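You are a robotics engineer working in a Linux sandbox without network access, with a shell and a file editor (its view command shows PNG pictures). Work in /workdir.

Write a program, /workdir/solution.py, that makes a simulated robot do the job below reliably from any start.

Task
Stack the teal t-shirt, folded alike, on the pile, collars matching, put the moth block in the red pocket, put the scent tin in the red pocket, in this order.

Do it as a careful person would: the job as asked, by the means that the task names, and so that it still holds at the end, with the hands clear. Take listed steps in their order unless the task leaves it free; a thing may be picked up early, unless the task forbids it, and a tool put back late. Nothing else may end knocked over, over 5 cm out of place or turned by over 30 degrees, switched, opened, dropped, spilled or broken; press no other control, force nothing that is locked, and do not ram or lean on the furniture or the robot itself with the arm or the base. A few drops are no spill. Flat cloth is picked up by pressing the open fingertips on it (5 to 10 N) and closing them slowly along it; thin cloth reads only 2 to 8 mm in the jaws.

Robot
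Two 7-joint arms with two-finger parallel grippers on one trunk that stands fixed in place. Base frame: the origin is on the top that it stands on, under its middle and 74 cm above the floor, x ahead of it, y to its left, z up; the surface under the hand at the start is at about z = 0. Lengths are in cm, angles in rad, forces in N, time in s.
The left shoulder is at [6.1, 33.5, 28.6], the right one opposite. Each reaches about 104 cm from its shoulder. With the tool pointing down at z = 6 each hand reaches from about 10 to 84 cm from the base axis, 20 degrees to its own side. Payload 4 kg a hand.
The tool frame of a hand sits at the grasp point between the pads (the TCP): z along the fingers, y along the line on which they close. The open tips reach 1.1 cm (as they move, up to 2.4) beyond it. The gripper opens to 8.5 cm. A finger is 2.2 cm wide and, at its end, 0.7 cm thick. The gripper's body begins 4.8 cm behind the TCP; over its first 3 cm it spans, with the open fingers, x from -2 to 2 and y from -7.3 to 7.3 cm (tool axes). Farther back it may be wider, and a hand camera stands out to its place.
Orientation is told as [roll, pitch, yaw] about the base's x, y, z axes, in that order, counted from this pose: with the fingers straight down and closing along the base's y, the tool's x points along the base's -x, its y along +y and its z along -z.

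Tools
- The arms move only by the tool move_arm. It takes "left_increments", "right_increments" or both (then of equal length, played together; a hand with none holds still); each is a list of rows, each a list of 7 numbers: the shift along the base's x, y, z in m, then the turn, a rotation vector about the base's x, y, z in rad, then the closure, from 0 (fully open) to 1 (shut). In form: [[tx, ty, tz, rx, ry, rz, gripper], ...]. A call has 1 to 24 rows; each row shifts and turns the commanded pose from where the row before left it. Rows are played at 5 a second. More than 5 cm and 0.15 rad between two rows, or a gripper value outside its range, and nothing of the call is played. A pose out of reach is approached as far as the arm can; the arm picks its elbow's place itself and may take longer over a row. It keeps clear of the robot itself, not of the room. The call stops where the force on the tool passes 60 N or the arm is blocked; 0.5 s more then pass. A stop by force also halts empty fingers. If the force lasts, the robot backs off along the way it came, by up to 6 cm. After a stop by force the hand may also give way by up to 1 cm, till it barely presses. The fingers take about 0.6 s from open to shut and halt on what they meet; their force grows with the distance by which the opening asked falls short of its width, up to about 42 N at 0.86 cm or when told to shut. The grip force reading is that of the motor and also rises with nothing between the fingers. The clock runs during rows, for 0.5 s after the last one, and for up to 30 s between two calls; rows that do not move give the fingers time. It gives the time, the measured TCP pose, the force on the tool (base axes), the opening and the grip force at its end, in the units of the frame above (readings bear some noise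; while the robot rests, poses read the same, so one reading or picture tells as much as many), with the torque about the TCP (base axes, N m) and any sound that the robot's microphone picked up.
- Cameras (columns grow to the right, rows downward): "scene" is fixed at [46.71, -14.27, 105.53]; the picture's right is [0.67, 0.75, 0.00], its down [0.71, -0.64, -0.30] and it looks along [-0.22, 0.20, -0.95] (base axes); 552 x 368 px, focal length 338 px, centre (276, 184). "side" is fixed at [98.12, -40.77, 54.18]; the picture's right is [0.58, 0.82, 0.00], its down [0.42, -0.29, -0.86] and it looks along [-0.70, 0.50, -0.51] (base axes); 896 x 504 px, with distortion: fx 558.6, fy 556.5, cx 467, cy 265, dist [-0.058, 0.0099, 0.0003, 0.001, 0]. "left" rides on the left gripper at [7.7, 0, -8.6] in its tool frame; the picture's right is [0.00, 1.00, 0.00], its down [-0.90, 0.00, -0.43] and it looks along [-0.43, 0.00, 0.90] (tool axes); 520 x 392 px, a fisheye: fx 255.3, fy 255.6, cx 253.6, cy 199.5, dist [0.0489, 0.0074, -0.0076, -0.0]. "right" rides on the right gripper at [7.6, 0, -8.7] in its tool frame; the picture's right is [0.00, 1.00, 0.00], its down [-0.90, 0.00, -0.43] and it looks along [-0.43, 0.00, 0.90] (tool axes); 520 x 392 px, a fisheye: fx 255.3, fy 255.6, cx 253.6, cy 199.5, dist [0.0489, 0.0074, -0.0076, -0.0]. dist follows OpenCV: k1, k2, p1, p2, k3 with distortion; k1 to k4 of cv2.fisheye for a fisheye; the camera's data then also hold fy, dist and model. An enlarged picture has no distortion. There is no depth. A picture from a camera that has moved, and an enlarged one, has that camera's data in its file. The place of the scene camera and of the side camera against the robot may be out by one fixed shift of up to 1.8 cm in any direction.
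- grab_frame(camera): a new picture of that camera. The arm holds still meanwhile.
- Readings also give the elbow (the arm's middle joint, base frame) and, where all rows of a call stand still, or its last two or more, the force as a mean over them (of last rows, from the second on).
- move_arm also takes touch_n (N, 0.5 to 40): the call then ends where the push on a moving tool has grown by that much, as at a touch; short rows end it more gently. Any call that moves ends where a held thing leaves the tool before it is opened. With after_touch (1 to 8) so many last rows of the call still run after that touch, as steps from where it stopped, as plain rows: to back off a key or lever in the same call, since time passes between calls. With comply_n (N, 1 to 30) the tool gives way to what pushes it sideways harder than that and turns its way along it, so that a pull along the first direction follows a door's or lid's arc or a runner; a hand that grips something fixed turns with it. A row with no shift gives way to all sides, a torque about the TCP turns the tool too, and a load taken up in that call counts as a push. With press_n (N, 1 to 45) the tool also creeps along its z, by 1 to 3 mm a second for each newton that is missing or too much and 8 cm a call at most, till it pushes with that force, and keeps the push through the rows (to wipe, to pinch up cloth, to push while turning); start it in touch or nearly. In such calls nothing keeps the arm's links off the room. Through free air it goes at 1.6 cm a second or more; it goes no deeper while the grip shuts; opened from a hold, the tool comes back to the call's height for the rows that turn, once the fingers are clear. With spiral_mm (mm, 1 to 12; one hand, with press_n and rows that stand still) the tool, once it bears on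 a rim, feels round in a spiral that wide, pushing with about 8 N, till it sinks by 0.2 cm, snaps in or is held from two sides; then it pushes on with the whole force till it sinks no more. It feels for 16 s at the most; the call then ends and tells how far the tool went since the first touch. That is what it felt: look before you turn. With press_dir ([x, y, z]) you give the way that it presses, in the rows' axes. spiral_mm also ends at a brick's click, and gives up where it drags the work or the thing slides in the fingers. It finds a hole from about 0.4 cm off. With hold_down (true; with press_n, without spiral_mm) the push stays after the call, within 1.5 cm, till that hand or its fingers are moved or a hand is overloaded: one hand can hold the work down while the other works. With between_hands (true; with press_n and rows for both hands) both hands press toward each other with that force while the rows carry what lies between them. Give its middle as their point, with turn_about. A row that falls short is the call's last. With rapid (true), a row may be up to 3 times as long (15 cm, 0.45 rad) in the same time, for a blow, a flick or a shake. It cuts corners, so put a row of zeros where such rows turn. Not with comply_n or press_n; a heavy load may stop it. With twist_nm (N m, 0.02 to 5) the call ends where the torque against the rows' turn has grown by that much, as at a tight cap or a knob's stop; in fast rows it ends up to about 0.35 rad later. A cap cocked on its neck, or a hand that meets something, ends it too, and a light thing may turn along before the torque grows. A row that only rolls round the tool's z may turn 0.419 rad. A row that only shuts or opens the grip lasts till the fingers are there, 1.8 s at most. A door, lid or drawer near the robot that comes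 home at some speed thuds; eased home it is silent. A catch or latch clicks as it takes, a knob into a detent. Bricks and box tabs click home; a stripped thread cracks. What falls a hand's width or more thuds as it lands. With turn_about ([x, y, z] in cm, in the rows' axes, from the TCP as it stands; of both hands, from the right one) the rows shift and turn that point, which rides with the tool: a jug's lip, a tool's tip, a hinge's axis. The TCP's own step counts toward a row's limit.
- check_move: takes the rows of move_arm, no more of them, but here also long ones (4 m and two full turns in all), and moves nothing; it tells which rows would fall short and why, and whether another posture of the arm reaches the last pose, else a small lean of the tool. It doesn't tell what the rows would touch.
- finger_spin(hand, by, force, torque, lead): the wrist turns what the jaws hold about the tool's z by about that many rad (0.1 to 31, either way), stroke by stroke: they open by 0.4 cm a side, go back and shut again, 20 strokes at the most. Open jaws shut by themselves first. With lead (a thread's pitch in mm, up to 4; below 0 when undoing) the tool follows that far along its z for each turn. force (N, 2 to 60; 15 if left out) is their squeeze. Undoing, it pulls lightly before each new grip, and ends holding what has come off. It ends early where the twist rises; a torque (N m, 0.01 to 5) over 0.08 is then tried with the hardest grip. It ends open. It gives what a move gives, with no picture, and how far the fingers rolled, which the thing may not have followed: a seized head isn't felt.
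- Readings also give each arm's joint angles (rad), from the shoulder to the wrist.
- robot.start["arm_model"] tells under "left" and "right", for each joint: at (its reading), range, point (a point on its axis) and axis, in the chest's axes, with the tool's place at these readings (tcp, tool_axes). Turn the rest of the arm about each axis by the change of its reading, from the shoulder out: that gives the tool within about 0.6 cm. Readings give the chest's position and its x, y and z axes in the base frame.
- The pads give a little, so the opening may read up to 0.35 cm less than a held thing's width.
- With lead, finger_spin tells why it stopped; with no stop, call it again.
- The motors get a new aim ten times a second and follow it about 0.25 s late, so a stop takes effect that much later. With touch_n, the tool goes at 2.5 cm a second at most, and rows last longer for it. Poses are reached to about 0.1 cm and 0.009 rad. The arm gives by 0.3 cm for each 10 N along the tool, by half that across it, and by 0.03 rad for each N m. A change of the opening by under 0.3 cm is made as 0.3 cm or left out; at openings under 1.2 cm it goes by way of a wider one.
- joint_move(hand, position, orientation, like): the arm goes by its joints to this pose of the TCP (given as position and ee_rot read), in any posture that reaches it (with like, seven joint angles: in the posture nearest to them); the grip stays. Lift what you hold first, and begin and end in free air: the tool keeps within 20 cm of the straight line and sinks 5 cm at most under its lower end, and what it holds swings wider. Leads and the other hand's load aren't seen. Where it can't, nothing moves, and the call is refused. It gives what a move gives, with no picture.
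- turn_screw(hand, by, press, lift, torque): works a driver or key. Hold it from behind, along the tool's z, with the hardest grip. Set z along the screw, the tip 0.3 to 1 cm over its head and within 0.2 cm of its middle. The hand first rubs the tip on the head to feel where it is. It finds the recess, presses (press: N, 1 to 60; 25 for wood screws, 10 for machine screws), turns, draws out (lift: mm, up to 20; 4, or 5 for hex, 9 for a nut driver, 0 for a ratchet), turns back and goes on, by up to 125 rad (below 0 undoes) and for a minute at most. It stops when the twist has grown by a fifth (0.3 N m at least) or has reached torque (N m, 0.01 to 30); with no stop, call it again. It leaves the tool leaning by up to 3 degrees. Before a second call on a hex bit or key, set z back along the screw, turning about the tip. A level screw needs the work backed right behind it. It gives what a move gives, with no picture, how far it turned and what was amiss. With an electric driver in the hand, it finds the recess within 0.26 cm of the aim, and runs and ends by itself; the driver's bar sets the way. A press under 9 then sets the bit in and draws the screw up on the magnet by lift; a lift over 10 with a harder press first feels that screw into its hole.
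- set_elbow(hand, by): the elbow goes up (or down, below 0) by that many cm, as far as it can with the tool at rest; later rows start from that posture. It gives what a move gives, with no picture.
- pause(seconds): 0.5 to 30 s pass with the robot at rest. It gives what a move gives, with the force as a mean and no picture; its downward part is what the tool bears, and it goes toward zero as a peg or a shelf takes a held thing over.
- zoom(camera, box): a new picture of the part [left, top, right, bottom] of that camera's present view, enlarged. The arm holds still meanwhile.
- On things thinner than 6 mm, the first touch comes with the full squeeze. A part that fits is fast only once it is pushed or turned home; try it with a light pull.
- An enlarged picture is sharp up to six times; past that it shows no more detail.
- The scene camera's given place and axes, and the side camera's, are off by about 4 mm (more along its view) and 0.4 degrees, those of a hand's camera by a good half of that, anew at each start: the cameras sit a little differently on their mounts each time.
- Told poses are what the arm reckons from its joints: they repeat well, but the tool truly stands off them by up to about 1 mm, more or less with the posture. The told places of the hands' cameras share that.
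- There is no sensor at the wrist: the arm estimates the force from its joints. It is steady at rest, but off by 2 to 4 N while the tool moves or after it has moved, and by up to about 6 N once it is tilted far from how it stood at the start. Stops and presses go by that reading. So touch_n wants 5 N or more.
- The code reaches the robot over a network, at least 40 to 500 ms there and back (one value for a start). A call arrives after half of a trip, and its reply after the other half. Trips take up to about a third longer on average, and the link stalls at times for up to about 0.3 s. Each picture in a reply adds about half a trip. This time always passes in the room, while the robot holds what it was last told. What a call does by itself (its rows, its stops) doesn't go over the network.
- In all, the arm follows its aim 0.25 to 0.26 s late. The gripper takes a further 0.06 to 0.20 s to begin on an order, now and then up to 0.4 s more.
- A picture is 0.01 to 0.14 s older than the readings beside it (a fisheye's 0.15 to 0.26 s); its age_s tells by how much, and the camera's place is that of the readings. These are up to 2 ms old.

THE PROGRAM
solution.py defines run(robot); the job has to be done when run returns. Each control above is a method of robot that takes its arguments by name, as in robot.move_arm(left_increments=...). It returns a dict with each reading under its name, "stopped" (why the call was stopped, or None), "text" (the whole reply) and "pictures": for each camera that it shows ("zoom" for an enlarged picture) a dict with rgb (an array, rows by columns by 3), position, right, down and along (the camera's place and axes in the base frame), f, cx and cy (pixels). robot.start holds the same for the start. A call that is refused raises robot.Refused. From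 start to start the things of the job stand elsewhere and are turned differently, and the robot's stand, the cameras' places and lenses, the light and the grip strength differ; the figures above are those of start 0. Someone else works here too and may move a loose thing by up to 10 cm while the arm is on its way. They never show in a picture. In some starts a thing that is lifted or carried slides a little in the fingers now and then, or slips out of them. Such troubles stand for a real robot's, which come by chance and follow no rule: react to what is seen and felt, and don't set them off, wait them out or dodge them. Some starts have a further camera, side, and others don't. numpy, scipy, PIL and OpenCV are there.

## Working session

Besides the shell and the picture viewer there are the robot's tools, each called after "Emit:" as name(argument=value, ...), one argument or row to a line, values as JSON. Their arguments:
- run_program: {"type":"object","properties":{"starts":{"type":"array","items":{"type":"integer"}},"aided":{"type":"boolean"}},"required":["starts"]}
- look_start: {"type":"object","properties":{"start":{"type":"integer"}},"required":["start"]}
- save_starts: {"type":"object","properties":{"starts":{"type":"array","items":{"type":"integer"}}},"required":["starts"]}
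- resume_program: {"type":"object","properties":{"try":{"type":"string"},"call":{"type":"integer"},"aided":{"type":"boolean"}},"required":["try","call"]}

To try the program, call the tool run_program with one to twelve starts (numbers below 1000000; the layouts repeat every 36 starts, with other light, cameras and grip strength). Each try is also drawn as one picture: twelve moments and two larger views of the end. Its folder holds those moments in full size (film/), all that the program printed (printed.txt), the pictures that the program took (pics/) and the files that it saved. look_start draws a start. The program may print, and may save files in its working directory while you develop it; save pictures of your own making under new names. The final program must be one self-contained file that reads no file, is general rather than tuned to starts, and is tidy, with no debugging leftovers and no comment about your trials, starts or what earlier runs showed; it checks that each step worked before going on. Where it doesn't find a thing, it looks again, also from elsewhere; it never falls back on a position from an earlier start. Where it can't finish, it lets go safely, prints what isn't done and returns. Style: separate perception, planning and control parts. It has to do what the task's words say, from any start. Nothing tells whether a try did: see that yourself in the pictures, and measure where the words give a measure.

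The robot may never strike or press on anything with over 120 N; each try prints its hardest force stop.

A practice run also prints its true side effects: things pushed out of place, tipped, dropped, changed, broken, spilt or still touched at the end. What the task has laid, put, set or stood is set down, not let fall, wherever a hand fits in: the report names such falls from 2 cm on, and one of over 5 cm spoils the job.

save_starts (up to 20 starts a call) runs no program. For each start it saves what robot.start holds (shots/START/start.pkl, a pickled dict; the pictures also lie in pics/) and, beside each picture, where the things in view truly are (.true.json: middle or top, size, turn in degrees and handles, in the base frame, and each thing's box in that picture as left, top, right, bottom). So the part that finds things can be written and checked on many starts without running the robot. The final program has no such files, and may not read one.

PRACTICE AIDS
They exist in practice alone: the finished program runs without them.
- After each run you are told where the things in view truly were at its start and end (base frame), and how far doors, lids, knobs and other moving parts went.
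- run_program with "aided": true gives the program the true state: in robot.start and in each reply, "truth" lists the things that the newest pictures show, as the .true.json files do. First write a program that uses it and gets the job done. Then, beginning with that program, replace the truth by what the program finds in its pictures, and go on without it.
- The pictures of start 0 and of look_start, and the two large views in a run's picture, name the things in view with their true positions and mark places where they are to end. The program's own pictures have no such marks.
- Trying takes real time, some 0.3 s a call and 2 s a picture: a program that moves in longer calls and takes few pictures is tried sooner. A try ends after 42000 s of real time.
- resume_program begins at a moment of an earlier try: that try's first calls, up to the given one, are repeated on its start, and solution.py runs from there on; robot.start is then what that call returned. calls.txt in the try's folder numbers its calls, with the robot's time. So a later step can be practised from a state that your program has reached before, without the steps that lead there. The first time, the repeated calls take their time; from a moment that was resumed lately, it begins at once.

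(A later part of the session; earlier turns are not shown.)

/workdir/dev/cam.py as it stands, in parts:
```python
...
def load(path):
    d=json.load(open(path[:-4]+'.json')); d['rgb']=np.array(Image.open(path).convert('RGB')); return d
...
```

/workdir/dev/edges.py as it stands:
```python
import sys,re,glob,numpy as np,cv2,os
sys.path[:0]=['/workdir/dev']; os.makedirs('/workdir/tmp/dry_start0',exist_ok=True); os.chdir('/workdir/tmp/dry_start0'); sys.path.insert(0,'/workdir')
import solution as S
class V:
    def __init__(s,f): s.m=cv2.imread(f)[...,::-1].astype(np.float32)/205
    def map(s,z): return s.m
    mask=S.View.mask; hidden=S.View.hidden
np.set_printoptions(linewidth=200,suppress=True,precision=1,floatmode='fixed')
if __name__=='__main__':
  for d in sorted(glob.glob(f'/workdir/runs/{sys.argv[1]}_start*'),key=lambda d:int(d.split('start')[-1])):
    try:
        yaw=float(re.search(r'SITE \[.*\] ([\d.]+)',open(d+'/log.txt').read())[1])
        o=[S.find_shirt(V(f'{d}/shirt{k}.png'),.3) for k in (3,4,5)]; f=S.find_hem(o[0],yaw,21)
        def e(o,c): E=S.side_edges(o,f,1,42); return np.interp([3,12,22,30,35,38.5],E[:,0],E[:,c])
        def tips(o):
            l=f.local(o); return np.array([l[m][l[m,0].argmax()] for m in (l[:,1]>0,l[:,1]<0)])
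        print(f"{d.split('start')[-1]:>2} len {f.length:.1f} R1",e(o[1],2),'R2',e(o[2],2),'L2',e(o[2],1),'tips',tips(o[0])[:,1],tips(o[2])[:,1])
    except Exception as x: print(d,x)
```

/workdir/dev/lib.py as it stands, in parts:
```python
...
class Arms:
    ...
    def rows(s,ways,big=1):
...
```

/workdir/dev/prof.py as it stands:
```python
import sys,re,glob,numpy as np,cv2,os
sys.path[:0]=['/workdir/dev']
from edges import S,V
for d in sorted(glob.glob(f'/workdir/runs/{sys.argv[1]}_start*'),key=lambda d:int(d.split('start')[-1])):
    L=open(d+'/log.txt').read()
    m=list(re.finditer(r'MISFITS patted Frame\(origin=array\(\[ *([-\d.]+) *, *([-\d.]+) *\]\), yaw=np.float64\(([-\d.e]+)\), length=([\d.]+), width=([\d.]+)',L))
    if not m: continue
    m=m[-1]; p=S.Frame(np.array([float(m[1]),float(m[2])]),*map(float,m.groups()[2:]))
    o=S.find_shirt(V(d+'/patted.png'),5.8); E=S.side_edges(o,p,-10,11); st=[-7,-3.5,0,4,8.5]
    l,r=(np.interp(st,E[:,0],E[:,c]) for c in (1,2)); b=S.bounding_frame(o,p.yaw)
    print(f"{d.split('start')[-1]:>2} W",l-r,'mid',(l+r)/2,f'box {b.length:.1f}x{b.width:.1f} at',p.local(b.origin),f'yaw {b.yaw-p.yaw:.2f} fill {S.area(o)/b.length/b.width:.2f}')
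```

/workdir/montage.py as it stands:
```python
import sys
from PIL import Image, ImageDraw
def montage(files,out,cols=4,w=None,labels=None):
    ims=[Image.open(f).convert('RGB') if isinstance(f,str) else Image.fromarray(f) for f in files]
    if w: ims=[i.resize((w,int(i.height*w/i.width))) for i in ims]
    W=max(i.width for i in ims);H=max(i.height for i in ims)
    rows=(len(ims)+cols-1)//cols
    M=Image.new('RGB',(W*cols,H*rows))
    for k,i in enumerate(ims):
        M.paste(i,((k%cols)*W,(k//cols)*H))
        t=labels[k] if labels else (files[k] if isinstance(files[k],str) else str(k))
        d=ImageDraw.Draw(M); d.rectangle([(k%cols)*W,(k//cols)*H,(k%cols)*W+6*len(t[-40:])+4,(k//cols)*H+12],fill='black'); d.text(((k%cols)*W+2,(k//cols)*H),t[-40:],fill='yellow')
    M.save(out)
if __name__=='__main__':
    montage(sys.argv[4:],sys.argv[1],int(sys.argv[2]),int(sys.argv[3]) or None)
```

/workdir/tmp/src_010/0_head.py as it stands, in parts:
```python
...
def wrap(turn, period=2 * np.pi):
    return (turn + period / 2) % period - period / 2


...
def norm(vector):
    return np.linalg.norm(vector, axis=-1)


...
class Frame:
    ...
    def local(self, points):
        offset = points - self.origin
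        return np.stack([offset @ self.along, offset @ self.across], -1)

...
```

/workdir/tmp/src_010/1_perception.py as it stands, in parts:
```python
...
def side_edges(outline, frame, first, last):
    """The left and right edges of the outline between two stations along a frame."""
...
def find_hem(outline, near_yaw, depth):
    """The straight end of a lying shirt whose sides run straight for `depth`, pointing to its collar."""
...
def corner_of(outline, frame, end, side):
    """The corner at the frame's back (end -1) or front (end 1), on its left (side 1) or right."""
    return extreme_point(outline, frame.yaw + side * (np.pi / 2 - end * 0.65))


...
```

```bash
cd /workdir; cat > tmp/e16.py <<'E'
import sys,pickle,numpy as np
sys.path[:0]=['/workdir/dev']
from edges import S
D=pickle.load(open('/workdir/tmp/hemset.pkl','rb')); rows=[]
for n,o,T,p in D:
    k=int(n.split(':')[2]); a,b=np.array(T['own_corners'])[:2,:2]; seen=[]
    for yaw in np.arange(-np.pi,np.pi,0.4):
        h=S.find_hem(o,yaw,13)
        if not h or not 26<h.width<35 or any(abs(S.wrap(h.yaw-y))<.2 for y in seen): continue
        seen.append(h.yaw); L=h.local(o); c=[S.corner_of(o,h,-1,s) for s in(1,-1)]
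        err=min(max(S.norm(c[0]-a),S.norm(c[1]-b)),max(S.norm(c[0]-b),S.norm(c[1]-a)))
        out=np.maximum(np.abs(L[:,1])-np.interp(L[:,0],*zip(*S.SHIRT_SHAPE)),0)
        E=S.side_edges(o,h,2,21); dev=np.abs(np.abs(E[:,1:])-15.9).max()
        rows.append((err,n,round(h.yaw,1),round(h.width,1),round(h.length,1),round(float(S.norm(c[0]-c[1])),1),round(out.max(),1),round(out.mean(),2),round(dev,1),round(p),T['lies_open']))
nom=[r for r in rows if int(r[1].split(':')[2])in(2,3) and r[0]<2]
print(len(nom),np.array([r[2:] for r in nom]).min(0),np.array([r[2:] for r in nom]).max(0),np.percentile(np.array([r[2:] for r in nom]),90,axis=0))
for r in sorted(rows):
    if r not in nom: print(round(r[0],1),*r[1:])
E
python3 tmp/e16.py
```

```text
90 [ 0.0 30.9 27.1 29.7  0.0  0.0  0.1  0.0  0.6] [ 1.7 32.1 43.5 31.7  9.8  0.6  9.8 10.0  1.0] [ 1.7 31.9 42.8 31.1  4.1  0.2  2.8  8.0  0.9]
0.6 009:12:6 0.4 31.2 42.8 30.8 0.3 0.0 0.5 0 0.94
0.6 010:16:11 -4.2 30.9 38.8 30.7 3.1 0.13 1.0 0 0.85
0.6 010:0:11 1.9 30.7 37.4 29.6 0.4 0.0 0.9 0 0.75
0.7 010:5:13 1.7 31.7 37.0 31.1 3.5 0.12 0.3 0 0.75
0.8 009:8:6 0.3 31.5 42.5 31.0 0.8 0.02 0.6 0 0.9
0.9 009:6:7 1.6 29.6 43.7 30.1 1.4 0.06 1.7 0 0.86
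0.9 009:15:6 1.3 30.9 36.5 29.7 1.0 0.02 0.9 24 0.73
1.0 009:8:5 1.5 30.5 31.3 31.7 3.5 0.12 3.1 0 0.63
1.1 009:6:5 1.7 32.0 35.4 30.4 3.9 0.3 2.1 0 0.66
1.1 009:6:6 0.2 31.7 43.5 30.9 2.2 0.21 0.3 41 0.96
1.1 009:12:5 1.7 30.8 33.1 30.9 1.5 0.02 0.6 0 0.72
1.1 010:3:12 -2.5 31.2 42.3 30.8 0.2 0.0 0.9 0 0.8
1.1 010:5:14 0.3 31.6 42.9 30.7 3.0 0.18 0.4 0 0.94
1.1 009:6:8 0.3 31.0 42.6 30.3 3.8 0.16 0.6 0 0.93
1.1 010:14:14 -0.0 31.9 43.4 31.5 2.1 0.15 2.6 39 0.92
1.2 010:14:13 1.5 31.6 31.2 31.0 0.3 0.0 0.7 0 0.69
1.2 009:6:5 1.5 32.2 33.8 30.6 1.4 0.08 1.0 0 0.66
1.2 009:15:7 0.3 31.2 43.1 30.5 2.0 0.1 0.6 39 0.9
1.3 010:3:14 0.3 31.5 41.5 30.5 3.6 0.17 0.9 39 0.93
1.3 010:3:13 -2.6 31.7 36.9 31.2 0.5 0.01 1.6 0 0.68
1.3 009:15:9 0.4 30.9 42.9 30.2 0.5 0.02 0.9 0 0.9
1.3 010:14:14 0.2 32.4 43.0 31.6 1.2 0.12 2.0 39 0.92
1.4 010:0:20 -0.0 29.6 41.7 29.6 3.2 0.2 5.6 0 0.89
1.5 010:3:15 1.6 31.8 42.9 30.6 3.2 0.09 0.4 0 0.9
1.7 010:0:12 0.1 30.1 43.4 30.0 3.4 0.17 1.1 39 0.93
1.7 010:3:16 0.3 32.0 43.3 30.8 3.6 0.18 0.5 0 0.94
1.8 009:15:8 1.6 29.5 39.9 31.2 0.0 0.0 2.4 0 0.76
1.9 010:3:11 -4.1 30.2 42.7 30.9 1.5 0.05 2.8 0 0.77
2.1 010:0:15 1.6 29.4 37.3 30.5 2.7 0.06 2.8 0 0.76
2.2 010:0:14 1.6 29.6 37.3 30.5 2.8 0.06 2.7 0 0.76
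2.3 010:0:16 1.6 29.4 37.3 31.0 3.2 0.11 3.2 0 0.76
2.6 010:0:19 1.6 29.6 36.3 31.1 3.7 0.14 3.8 0 0.74
2.8 010:0:17 1.6 29.6 35.9 30.9 4.2 0.18 4.1 0 0.73
2.9 010:0:18 1.6 29.6 36.3 31.1 4.3 0.18 4.2 0 0.74
2.9 010:0:13 1.6 29.4 38.8 31.8 0.8 0.01 1.7 0 0.79
3.1 010:14:11 -3.1 26.6 41.5 25.3 8.5 0.51 8.4 34 0.82
4.0 010:4:14 -1.6 29.6 38.5 29.2 4.1 0.18 3.7 38 0.83
4.1 010:17:12 0.1 26.6 42.4 24.9 0.0 0.0 3.4 0 0.83
4.1 010:17:13 0.2 26.4 43.0 25.6 1.6 0.04 2.9 0 0.81
4.3 010:17:14 -0.2 27.7 42.3 24.8 1.8 0.08 3.6 37 0.88
4.7 010:17:15 0.1 27.5 42.8 25.2 1.7 0.04 3.4 38 0.87
5.1 010:17:11 -3.0 27.6 43.4 25.6 3.5 0.16 2.9 37 0.9
5.6 010:7:12 -2.7 27.4 41.3 23.7 2.1 0.07 5.0 0 0.84
8.5 010:4:15 -1.0 30.4 36.3 31.9 6.5 0.71 6.2 38 0.83
27.5 010:4:11 1.3 32.1 24.7 27.5 6.0 0.62 10.4 0 0.35
28.2 009:15:6 -0.1 31.0 37.7 28.2 1.7 0.16 1.8 24 0.73
28.3 010:0:19 2.9 31.4 35.8 27.9 3.8 0.35 3.9 0 0.74
28.4 010:16:10 -2.9 30.9 25.7 27.5 3.4 0.41 6.7 34 0.52
28.5 010:0:18 2.9 31.1 35.8 27.6 4.1 0.36 4.1 0 0.74
28.6 010:4:14 -2.9 34.0 41.3 30.0 4.2 0.57 4.3 38 0.83
28.9 009:2:2 3.2 28.5 39.8 27.5 2.3 0.03 3.6 5 0.63
29.0 010:3:11 -2.9 32.0 36.6 29.0 2.9 0.37 2.9 0 0.77
29.1 010:4:12 0.2 32.2 30.0 28.4 2.5 0.36 2.6 0 0.58
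29.2 010:14:11 2.0 33.8 39.8 27.6 4.8 0.75 4.9 34 0.82
29.2 010:4:14 -0.3 35.0 41.7 30.8 5.5 0.79 5.6 38 0.83
29.2 010:3:2 3.3 28.1 40.3 27.8 3.9 0.08 4.7 2 0.62
29.3 010:4:13 0.2 31.9 30.1 28.5 2.0 0.32 2.1 0 0.59
29.7 009:3:2 -3.0 26.1 40.3 27.0 3.0 0.05 3.3 3 0.63
29.8 010:19:2 -3.1 26.2 40.1 27.9 0.2 0.0 3.8 6 0.64
29.8 010:19:2 3.0 29.3 41.4 27.7 0.9 0.02 5.2 6 0.64
30.0 007:18:2 3.2 29.0 40.5 27.3 0.5 0.0 3.9 8 0.64
30.1 007:3:2 3.0 29.6 42.8 27.7 2.0 0.08 7.9 1 0.62
30.2 010:0:15 2.9 32.6 35.8 28.6 4.3 0.47 4.4 0 0.76
30.2 010:0:17 3.0 30.5 35.9 26.3 3.6 0.26 3.4 0 0.73
30.2 009:19:2 3.3 27.6 39.5 27.4 1.7 0.03 4.9 2 0.63
30.2 007:10:2 2.9 28.2 41.3 26.2 2.8 0.11 6.5 7 0.62
30.3 010:0:14 2.9 32.7 35.7 28.6 4.7 0.53 4.7 0 0.76
30.4 010:14:2 -3.1 26.4 40.7 27.9 1.4 0.03 3.1 8 0.64
30.4 010:0:16 2.9 32.6 35.8 28.7 4.2 0.46 4.3 0 0.76
30.4 009:15:2 2.7 29.5 43.4 27.8 5.9 0.46 7.0 8 0.64
30.5 007:5:2 -3.0 26.2 40.2 26.6 2.4 0.03 4.5 8 0.63
30.6 010:2:2 -3.2 26.1 41.0 27.0 0.0 0.0 4.6 3 0.63
30.8 008:9:2 3.3 27.2 39.9 26.8 1.6 0.02 3.8 2 0.64
30.8 008:7:2 -3.1 26.3 40.5 28.1 0.0 0.0 4.8 3 0.63
30.9 010:7:2 -3.1 26.6 40.6 27.2 2.1 0.02 3.3 4 0.64
30.9 010:0:13 2.9 34.5 35.8 30.6 5.0 0.74 5.1 0 0.79
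30.9 007:15:2 2.8 29.6 43.0 27.7 4.9 0.33 6.3 8 0.65
30.9 007:15:2 3.1 29.2 41.4 27.9 1.9 0.03 3.6 8 0.65
30.9 010:9:2 0.2 30.4 37.7 25.7 0.0 0.0 5.5 2 0.62
31.0 009:13:2 -3.1 26.2 40.3 27.3 0.7 0.0 3.5 6 0.63
31.0 009:8:5 -3.1 29.7 38.4 30.4 0.1 0.0 1.8 0 0.63
31.0 008:1:2 -3.1 26.1 40.1 26.2 2.3 0.03 3.5 5 0.62
31.0 010:4:2 -3.1 27.0 41.3 27.6 1.4 0.01 3.5 6 0.63
31.0 008:11:8 1.5 27.4 19.8 36.8 6.5 0.93 8.1 0 0.37
31.0 008:17:2 -3.1 26.0 40.8 27.2 0.9 0.01 4.3 3 0.64
31.0 008:17:2 3.0 28.9 42.2 27.1 1.3 0.03 5.5 3 0.64
31.0 010:17:2 -3.1 26.2 40.9 27.0 0.0 0.0 4.8 3 0.63
31.0 008:3:2 -3.1 26.4 41.2 25.2 2.0 0.02 4.7 0 0.64
31.0 009:15:2 3.1 29.4 41.7 27.7 1.2 0.01 3.6 8 0.64
31.1 010:9:2 -3.1 26.4 40.1 27.0 0.0 0.0 4.5 2 0.62
31.1 008:16:2 -3.1 26.2 40.4 26.2 0.5 0.0 3.5 6 0.64
31.1 010:16:2 -3.1 26.2 40.2 27.0 0.0 0.0 3.5 7 0.64
31.2 007:7:2 -3.1 26.1 39.0 27.0 0.0 0.0 3.5 4 0.63
31.2 008:13:2 -3.1 26.0 40.4 27.9 0.0 0.0 3.3 5 0.64
31.2 007:9:2 -3.1 26.5 40.4 27.0 0.0 0.0 3.8 3 0.63
31.2 007:0:2 3.0 29.5 41.3 27.4 0.6 0.01 5.2 6 0.64
31.2 010:4:15 -2.4 30.0 45.1 25.1 3.3 0.25 3.4 38 0.83
31.6 010:4:16 -1.0 31.3 39.8 28.7 4.8 0.51 4.8 38 0.81
31.6 009:16:2 3.2 27.3 40.5 25.6 1.6 0.02 4.3 7 0.63
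33.6 010:7:10 0.9 30.7 33.7 25.8 3.7 0.41 15.6 0 0.43
34.1 010:9:10 1.2 29.5 29.9 34.1 8.2 1.29 15.0 19 0.52
34.5 010:13:13 -1.6 34.4 17.6 42.2 7.8 0.91 15.7 0 0.3
35.8 009:15:8 -2.0 29.1 41.1 26.6 4.3 0.4 5.0 0 0.76
36.1 009:15:6 -1.4 31.2 37.6 33.0 4.7 0.56 4.7 24 0.73
40.0 008:18:10 2.4 26.5 39.0 24.8 10.6 1.1 11.1 0 0.64
41.3 007:9:4 -2.4 28.4 43.6 26.2 3.2 0.14 7.3 0 0.72
41.4 010:3:11 -1.6 30.8 39.2 31.4 6.0 0.58 5.9 0 0.77
41.5 010:19:4 -2.6 28.0 43.3 26.2 1.3 0.01 5.2 0 0.7
41.6 010:7:4 -2.8 28.1 43.3 27.1 1.3 0.02 4.6 0 0.73
41.6 007:16:10 -2.2 28.2 43.0 27.9 1.0 0.01 6.8 0 0.7
41.6 007:16:11 -2.2 28.1 43.1 28.2 1.3 0.02 7.1 0 0.7
41.6 007:16:16 -2.2 28.3 42.9 28.0 0.7 0.01 6.7 0 0.7
41.6 007:16:18 -2.2 28.1 42.9 27.9 0.9 0.01 6.7 0 0.7
41.6 007:16:20 -2.2 28.2 43.1 28.0 1.3 0.03 7.0 0 0.7
41.6 007:16:6 -2.2 28.1 42.9 28.0 0.7 0.01 6.7 0 0.7
41.7 007:16:4 -2.2 28.1 43.0 27.9 1.3 0.02 7.1 0 0.7
42.0 010:0:4 -2.9 27.8 41.8 26.5 1.8 0.03 6.2 0 0.7
42.1 007:3:4 -2.4 29.9 44.0 27.8 3.5 0.21 7.8 0 0.73
42.2 010:3:17 -2.6 26.4 43.8 24.5 2.0 0.05 5.0 0 0.71
42.2 009:16:4 -2.0 28.1 42.8 26.3 2.5 0.14 8.2 0 0.71
42.4 010:2:4 -2.4 26.3 43.9 27.2 1.2 0.01 6.3 0 0.71
42.4 010:3:12 0.2 30.1 40.6 32.7 5.0 0.48 5.0 0 0.8
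42.7 008:7:4 -2.5 28.5 43.5 26.2 2.3 0.1 7.7 0 0.71
42.9 007:11:4 -2.4 28.9 43.0 27.6 3.0 0.2 8.3 0 0.7
42.9 007:16:12 -2.2 28.0 43.0 26.1 1.4 0.03 7.1 0 0.7
42.9 007:16:13 -2.2 28.0 43.1 25.9 1.3 0.03 7.2 0 0.7
42.9 007:16:14 -2.2 28.2 43.1 25.7 1.5 0.03 7.1 0 0.7
42.9 007:16:15 -2.1 28.2 43.0 25.9 1.5 0.04 7.3 0 0.7
42.9 007:16:5 -2.1 27.9 43.1 25.9 1.6 0.05 7.4 0 0.7
42.9 007:16:7 -2.1 27.8 43.0 25.9 1.8 0.09 8.0 0 0.7
42.9 007:16:9 -2.1 27.8 43.1 25.7 1.7 0.06 7.4 0 0.7
43.0 007:18:9 0.4 26.4 43.7 27.4 0.0 0.0 7.2 0 0.65
43.0 007:16:17 -2.1 28.0 43.1 25.6 1.7 0.05 7.4 0 0.7
43.0 007:16:19 -2.1 27.9 43.0 25.8 1.7 0.06 7.7 0 0.7
43.0 007:16:8 -2.1 27.9 43.0 25.6 1.6 0.04 7.2 0 0.7
```

```bash
cd /workdir; python3 dev/prof.py 010; echo; python3 dev/prof.py 009; echo; python3 dev/edges.py 010; cat dev/v9.py; for s in 3 14 0 4 13 9 19 16 5 2 17 7; do echo runs/010_start$s/patted_zoom.png; done > tmp/l.txt; python3 montage.py tmp/m.png 6 330 $(cat tmp/l.txt)
```

```text
 0 W [18.8 18.8 18.0 17.8 17.2] mid [0.1 0.1 0.3 0.1 0.2] box 22.4x19.0 at [-0.1  0.2] yaw -0.01 fill 0.90
 2 W [20.9 22.2 21.1 19.5 19.5] mid [-1.5 -0.9 -0.4 -0.4 -0.1] box 23.6x22.5 at [ 0.7 -1.0] yaw -0.01 fill 0.84
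 3 W [19.8 19.2 18.2 17.6 16.8] mid [0.3 0.2 0.4 0.6 0.4] box 22.2x19.8 at [0.3 0.2] yaw -0.01 fill 0.87
 4 W [18.8 18.5 17.7 17.0 16.7] mid [-0.3 -0.2  0.0  0.2  0.3] box 22.4x19.0 at [ 0.3 -0.2] yaw -0.00 fill 0.88
 5 W [17.6 17.4 16.8 16.4 16.2] mid [-1.3 -1.2 -1.0 -0.9 -0.9] box 22.2x17.8 at [ 0.2 -1.3] yaw -0.02 fill 0.90
 7 W [20.0 19.9 19.6 19.6 19.2] mid [-0.1  0.0  0.0 -0.1 -0.0] box 21.8x20.3 at [ 0.2 -0.2] yaw -0.01 fill 0.91
 9 W [20.7 20.3 19.7 18.3 16.9] mid [ 0.5  0.1  0.1  0.3 -0.1] box 21.6x20.6 at [ 0.7 -0.2] yaw -0.09 fill 0.86
13 W [18.6 18.4 17.7 16.9 16.4] mid [-0.5 -0.4 -0.3 -0.3 -0.1] box 21.9x18.7 at [ 0.1 -0.6] yaw -0.01 fill 0.88
14 W [18.6 18.6 17.8 17.2 17.2] mid [-0.1 -0.0  0.3  0.4  0.4] box 21.8x18.8 at [0.4 0.1] yaw 0.02 fill 0.89
16 W [19.2 18.7 18.0 17.1 16.3] mid [-1.4 -1.2 -0.8 -0.5 -0.1] box 21.0x19.4 at [-0.6 -0.5] yaw 0.12 fill 0.86
17 W [17.6 17.5 17.5 17.0 16.1] mid [-0.5 -0.2 -0.3 -0.1 -0.0] box 21.4x17.9 at [ 0.3 -0.2] yaw 0.03 fill 0.91
19 W [18.6 18.4 18.0 17.4 16.2] mid [-0.3 -0.3 -0.5 -0.5 -0.2] box 22.0x18.6 at [ 0.6 -0.6] yaw -0.03 fill 0.90


 0 len 41.9 R1 [-8.1 -8.3 -7.8 -7.4 -7.1 -7.0] R2 [-8.1 -8.3 -7.7 -7.4 -7.1 -7.1] L2 [8.9 8.9 8.6 8.3 8.4 8.0] tips [ 5.9 -4.4] [ 5.6 -4.6]
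 2 len 42.3 R1 [-8.8 -8.9 -7.8 -6.8 -6.3 -5.8] R2 [-8.8 -8.8 -7.8 -6.9 -6.3 -5.9] L2 [9.7 9.9 9.3 8.5 8.1 7.4] tips [ 5.2 -4.8] [ 5.0 -4.9]
 3 len 43.3 R1 [-9.2 -9.1 -8.4 -8.2 -8.3 -8.6] R2 [-9.1 -9.0 -8.2 -7.9 -8.2 -8.6] L2 [7.7 8.2 8.2 8.3 8.3 7.9] tips [ 5.4 -5.0] [ 5.7 -4.7]
 4 len 42.7 R1 [-8.9 -8.5 -7.9 -7.8 -7.9 -8.1] R2 [-8.6 -8.4 -7.9 -7.7 -7.9 -8.0] L2 [7.9 7.9 7.7 7.5 7.6 7.4] tips [ 5.0 -5.0] [ 5.0 -5.0]
 5 len 42.6 R1 [-8.4 -7.8 -6.7 -5.7 -5.2 -5.0] R2 [-8.2 -7.6 -6.6 -5.7 -5.2 -4.9] L2 [8.6 8.5 8.2 7.9 7.7 7.5] tips [ 5.3 -5.0] [ 5.5 -4.4]
 7 len 43.2 R1 [-8.8 -9.4 -9.0 -8.0 -7.5 -7.0] R2 [-8.6 -9.3 -8.8 -7.8 -7.5 -7.1] L2 [9.1 9.9 9.3 8.7 8.2 7.6] tips [ 5.6 -4.7] [ 5.2 -4.8]
 9 len 42.8 R1 [-8.8 -8.4 -8.0 -8.0 -8.3 -8.8] R2 [-8.4 -8.2 -8.0 -8.0 -8.3 -8.8] L2 [7.7 8.1 8.2 8.1 8.2 8.3] tips [ 5.0 -4.8] [ 5.3 -5.1]
13 len 42.8 R1 [-8.5 -8.2 -7.6 -7.6 -7.8 -7.9] R2 [-8.2 -7.9 -7.6 -7.4 -7.7 -7.8] L2 [8.0 8.3 8.2 8.0 8.1 8.1] tips [ 5.4 -3.8] [ 5.2 -4.1]
14 len 42.9 R1 [-7.9 -8.3 -8.1 -7.6 -7.5 -7.3] R2 [-7.5 -8.0 -7.7 -7.4 -7.4 -7.3] L2 [8.8 8.7 8.5 8.4 8.3 8.5] tips [ 5.8 -4.1] [ 5.7 -4.0]
16 len 41.8 R1 [-8.8 -8.6 -8.1 -7.8 -7.7 -7.7] R2 [-8.5 -8.4 -7.9 -7.7 -7.6 -7.7] L2 [8.1 8.3 8.1 7.8 7.3 6.7] tips [ 4.6 -4.9] [ 5.0 -4.9]
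17 len 42.5 R1 [-8.1 -7.9 -6.8 -5.7 -5.4 -5.4] R2 [-7.7 -7.7 -6.8 -5.7 -5.4 -5.6] L2 [8.4 8.8 8.8 8.0 7.7 7.3] tips [ 5.2 -4.9] [ 5.4 -5.0]
19 len 42.7 R1 [-8.2 -7.9 -7.6 -7.3 -7.1 -7.3] R2 [-8.3 -7.9 -7.5 -7.3 -7.1 -7.2] L2 [8.1 8.4 8.3 7.9 7.6 7.2] tips [ 5.3 -4.7] [ 5.3 -4.8]
VARIANTS = {
 2: dict(tilt=0.2),
 3: dict(),
 4: dict(end=3.0, sweep=4.5),
 13: dict(shoulder_sweep=1.5),
 14: dict(fold_inset=1.3),
 16: dict(),
 18: dict(least=2.0),
 19: dict(end=3.0, sweep=4.5, fold_inset=2.4, tilt=0.2),
 8: dict(drop=('hoisted', 'left'), until_flat=True, cap=6000),
 6: dict(drop=('hoisted', 'right'), until_flat=True, cap=6000),
 12: dict(drop=('hem up', 'right'), until_flat=True, cap=6000),
 15: dict(drop=('hem up', 'left'), until_flat=True, cap=6000),
}
```

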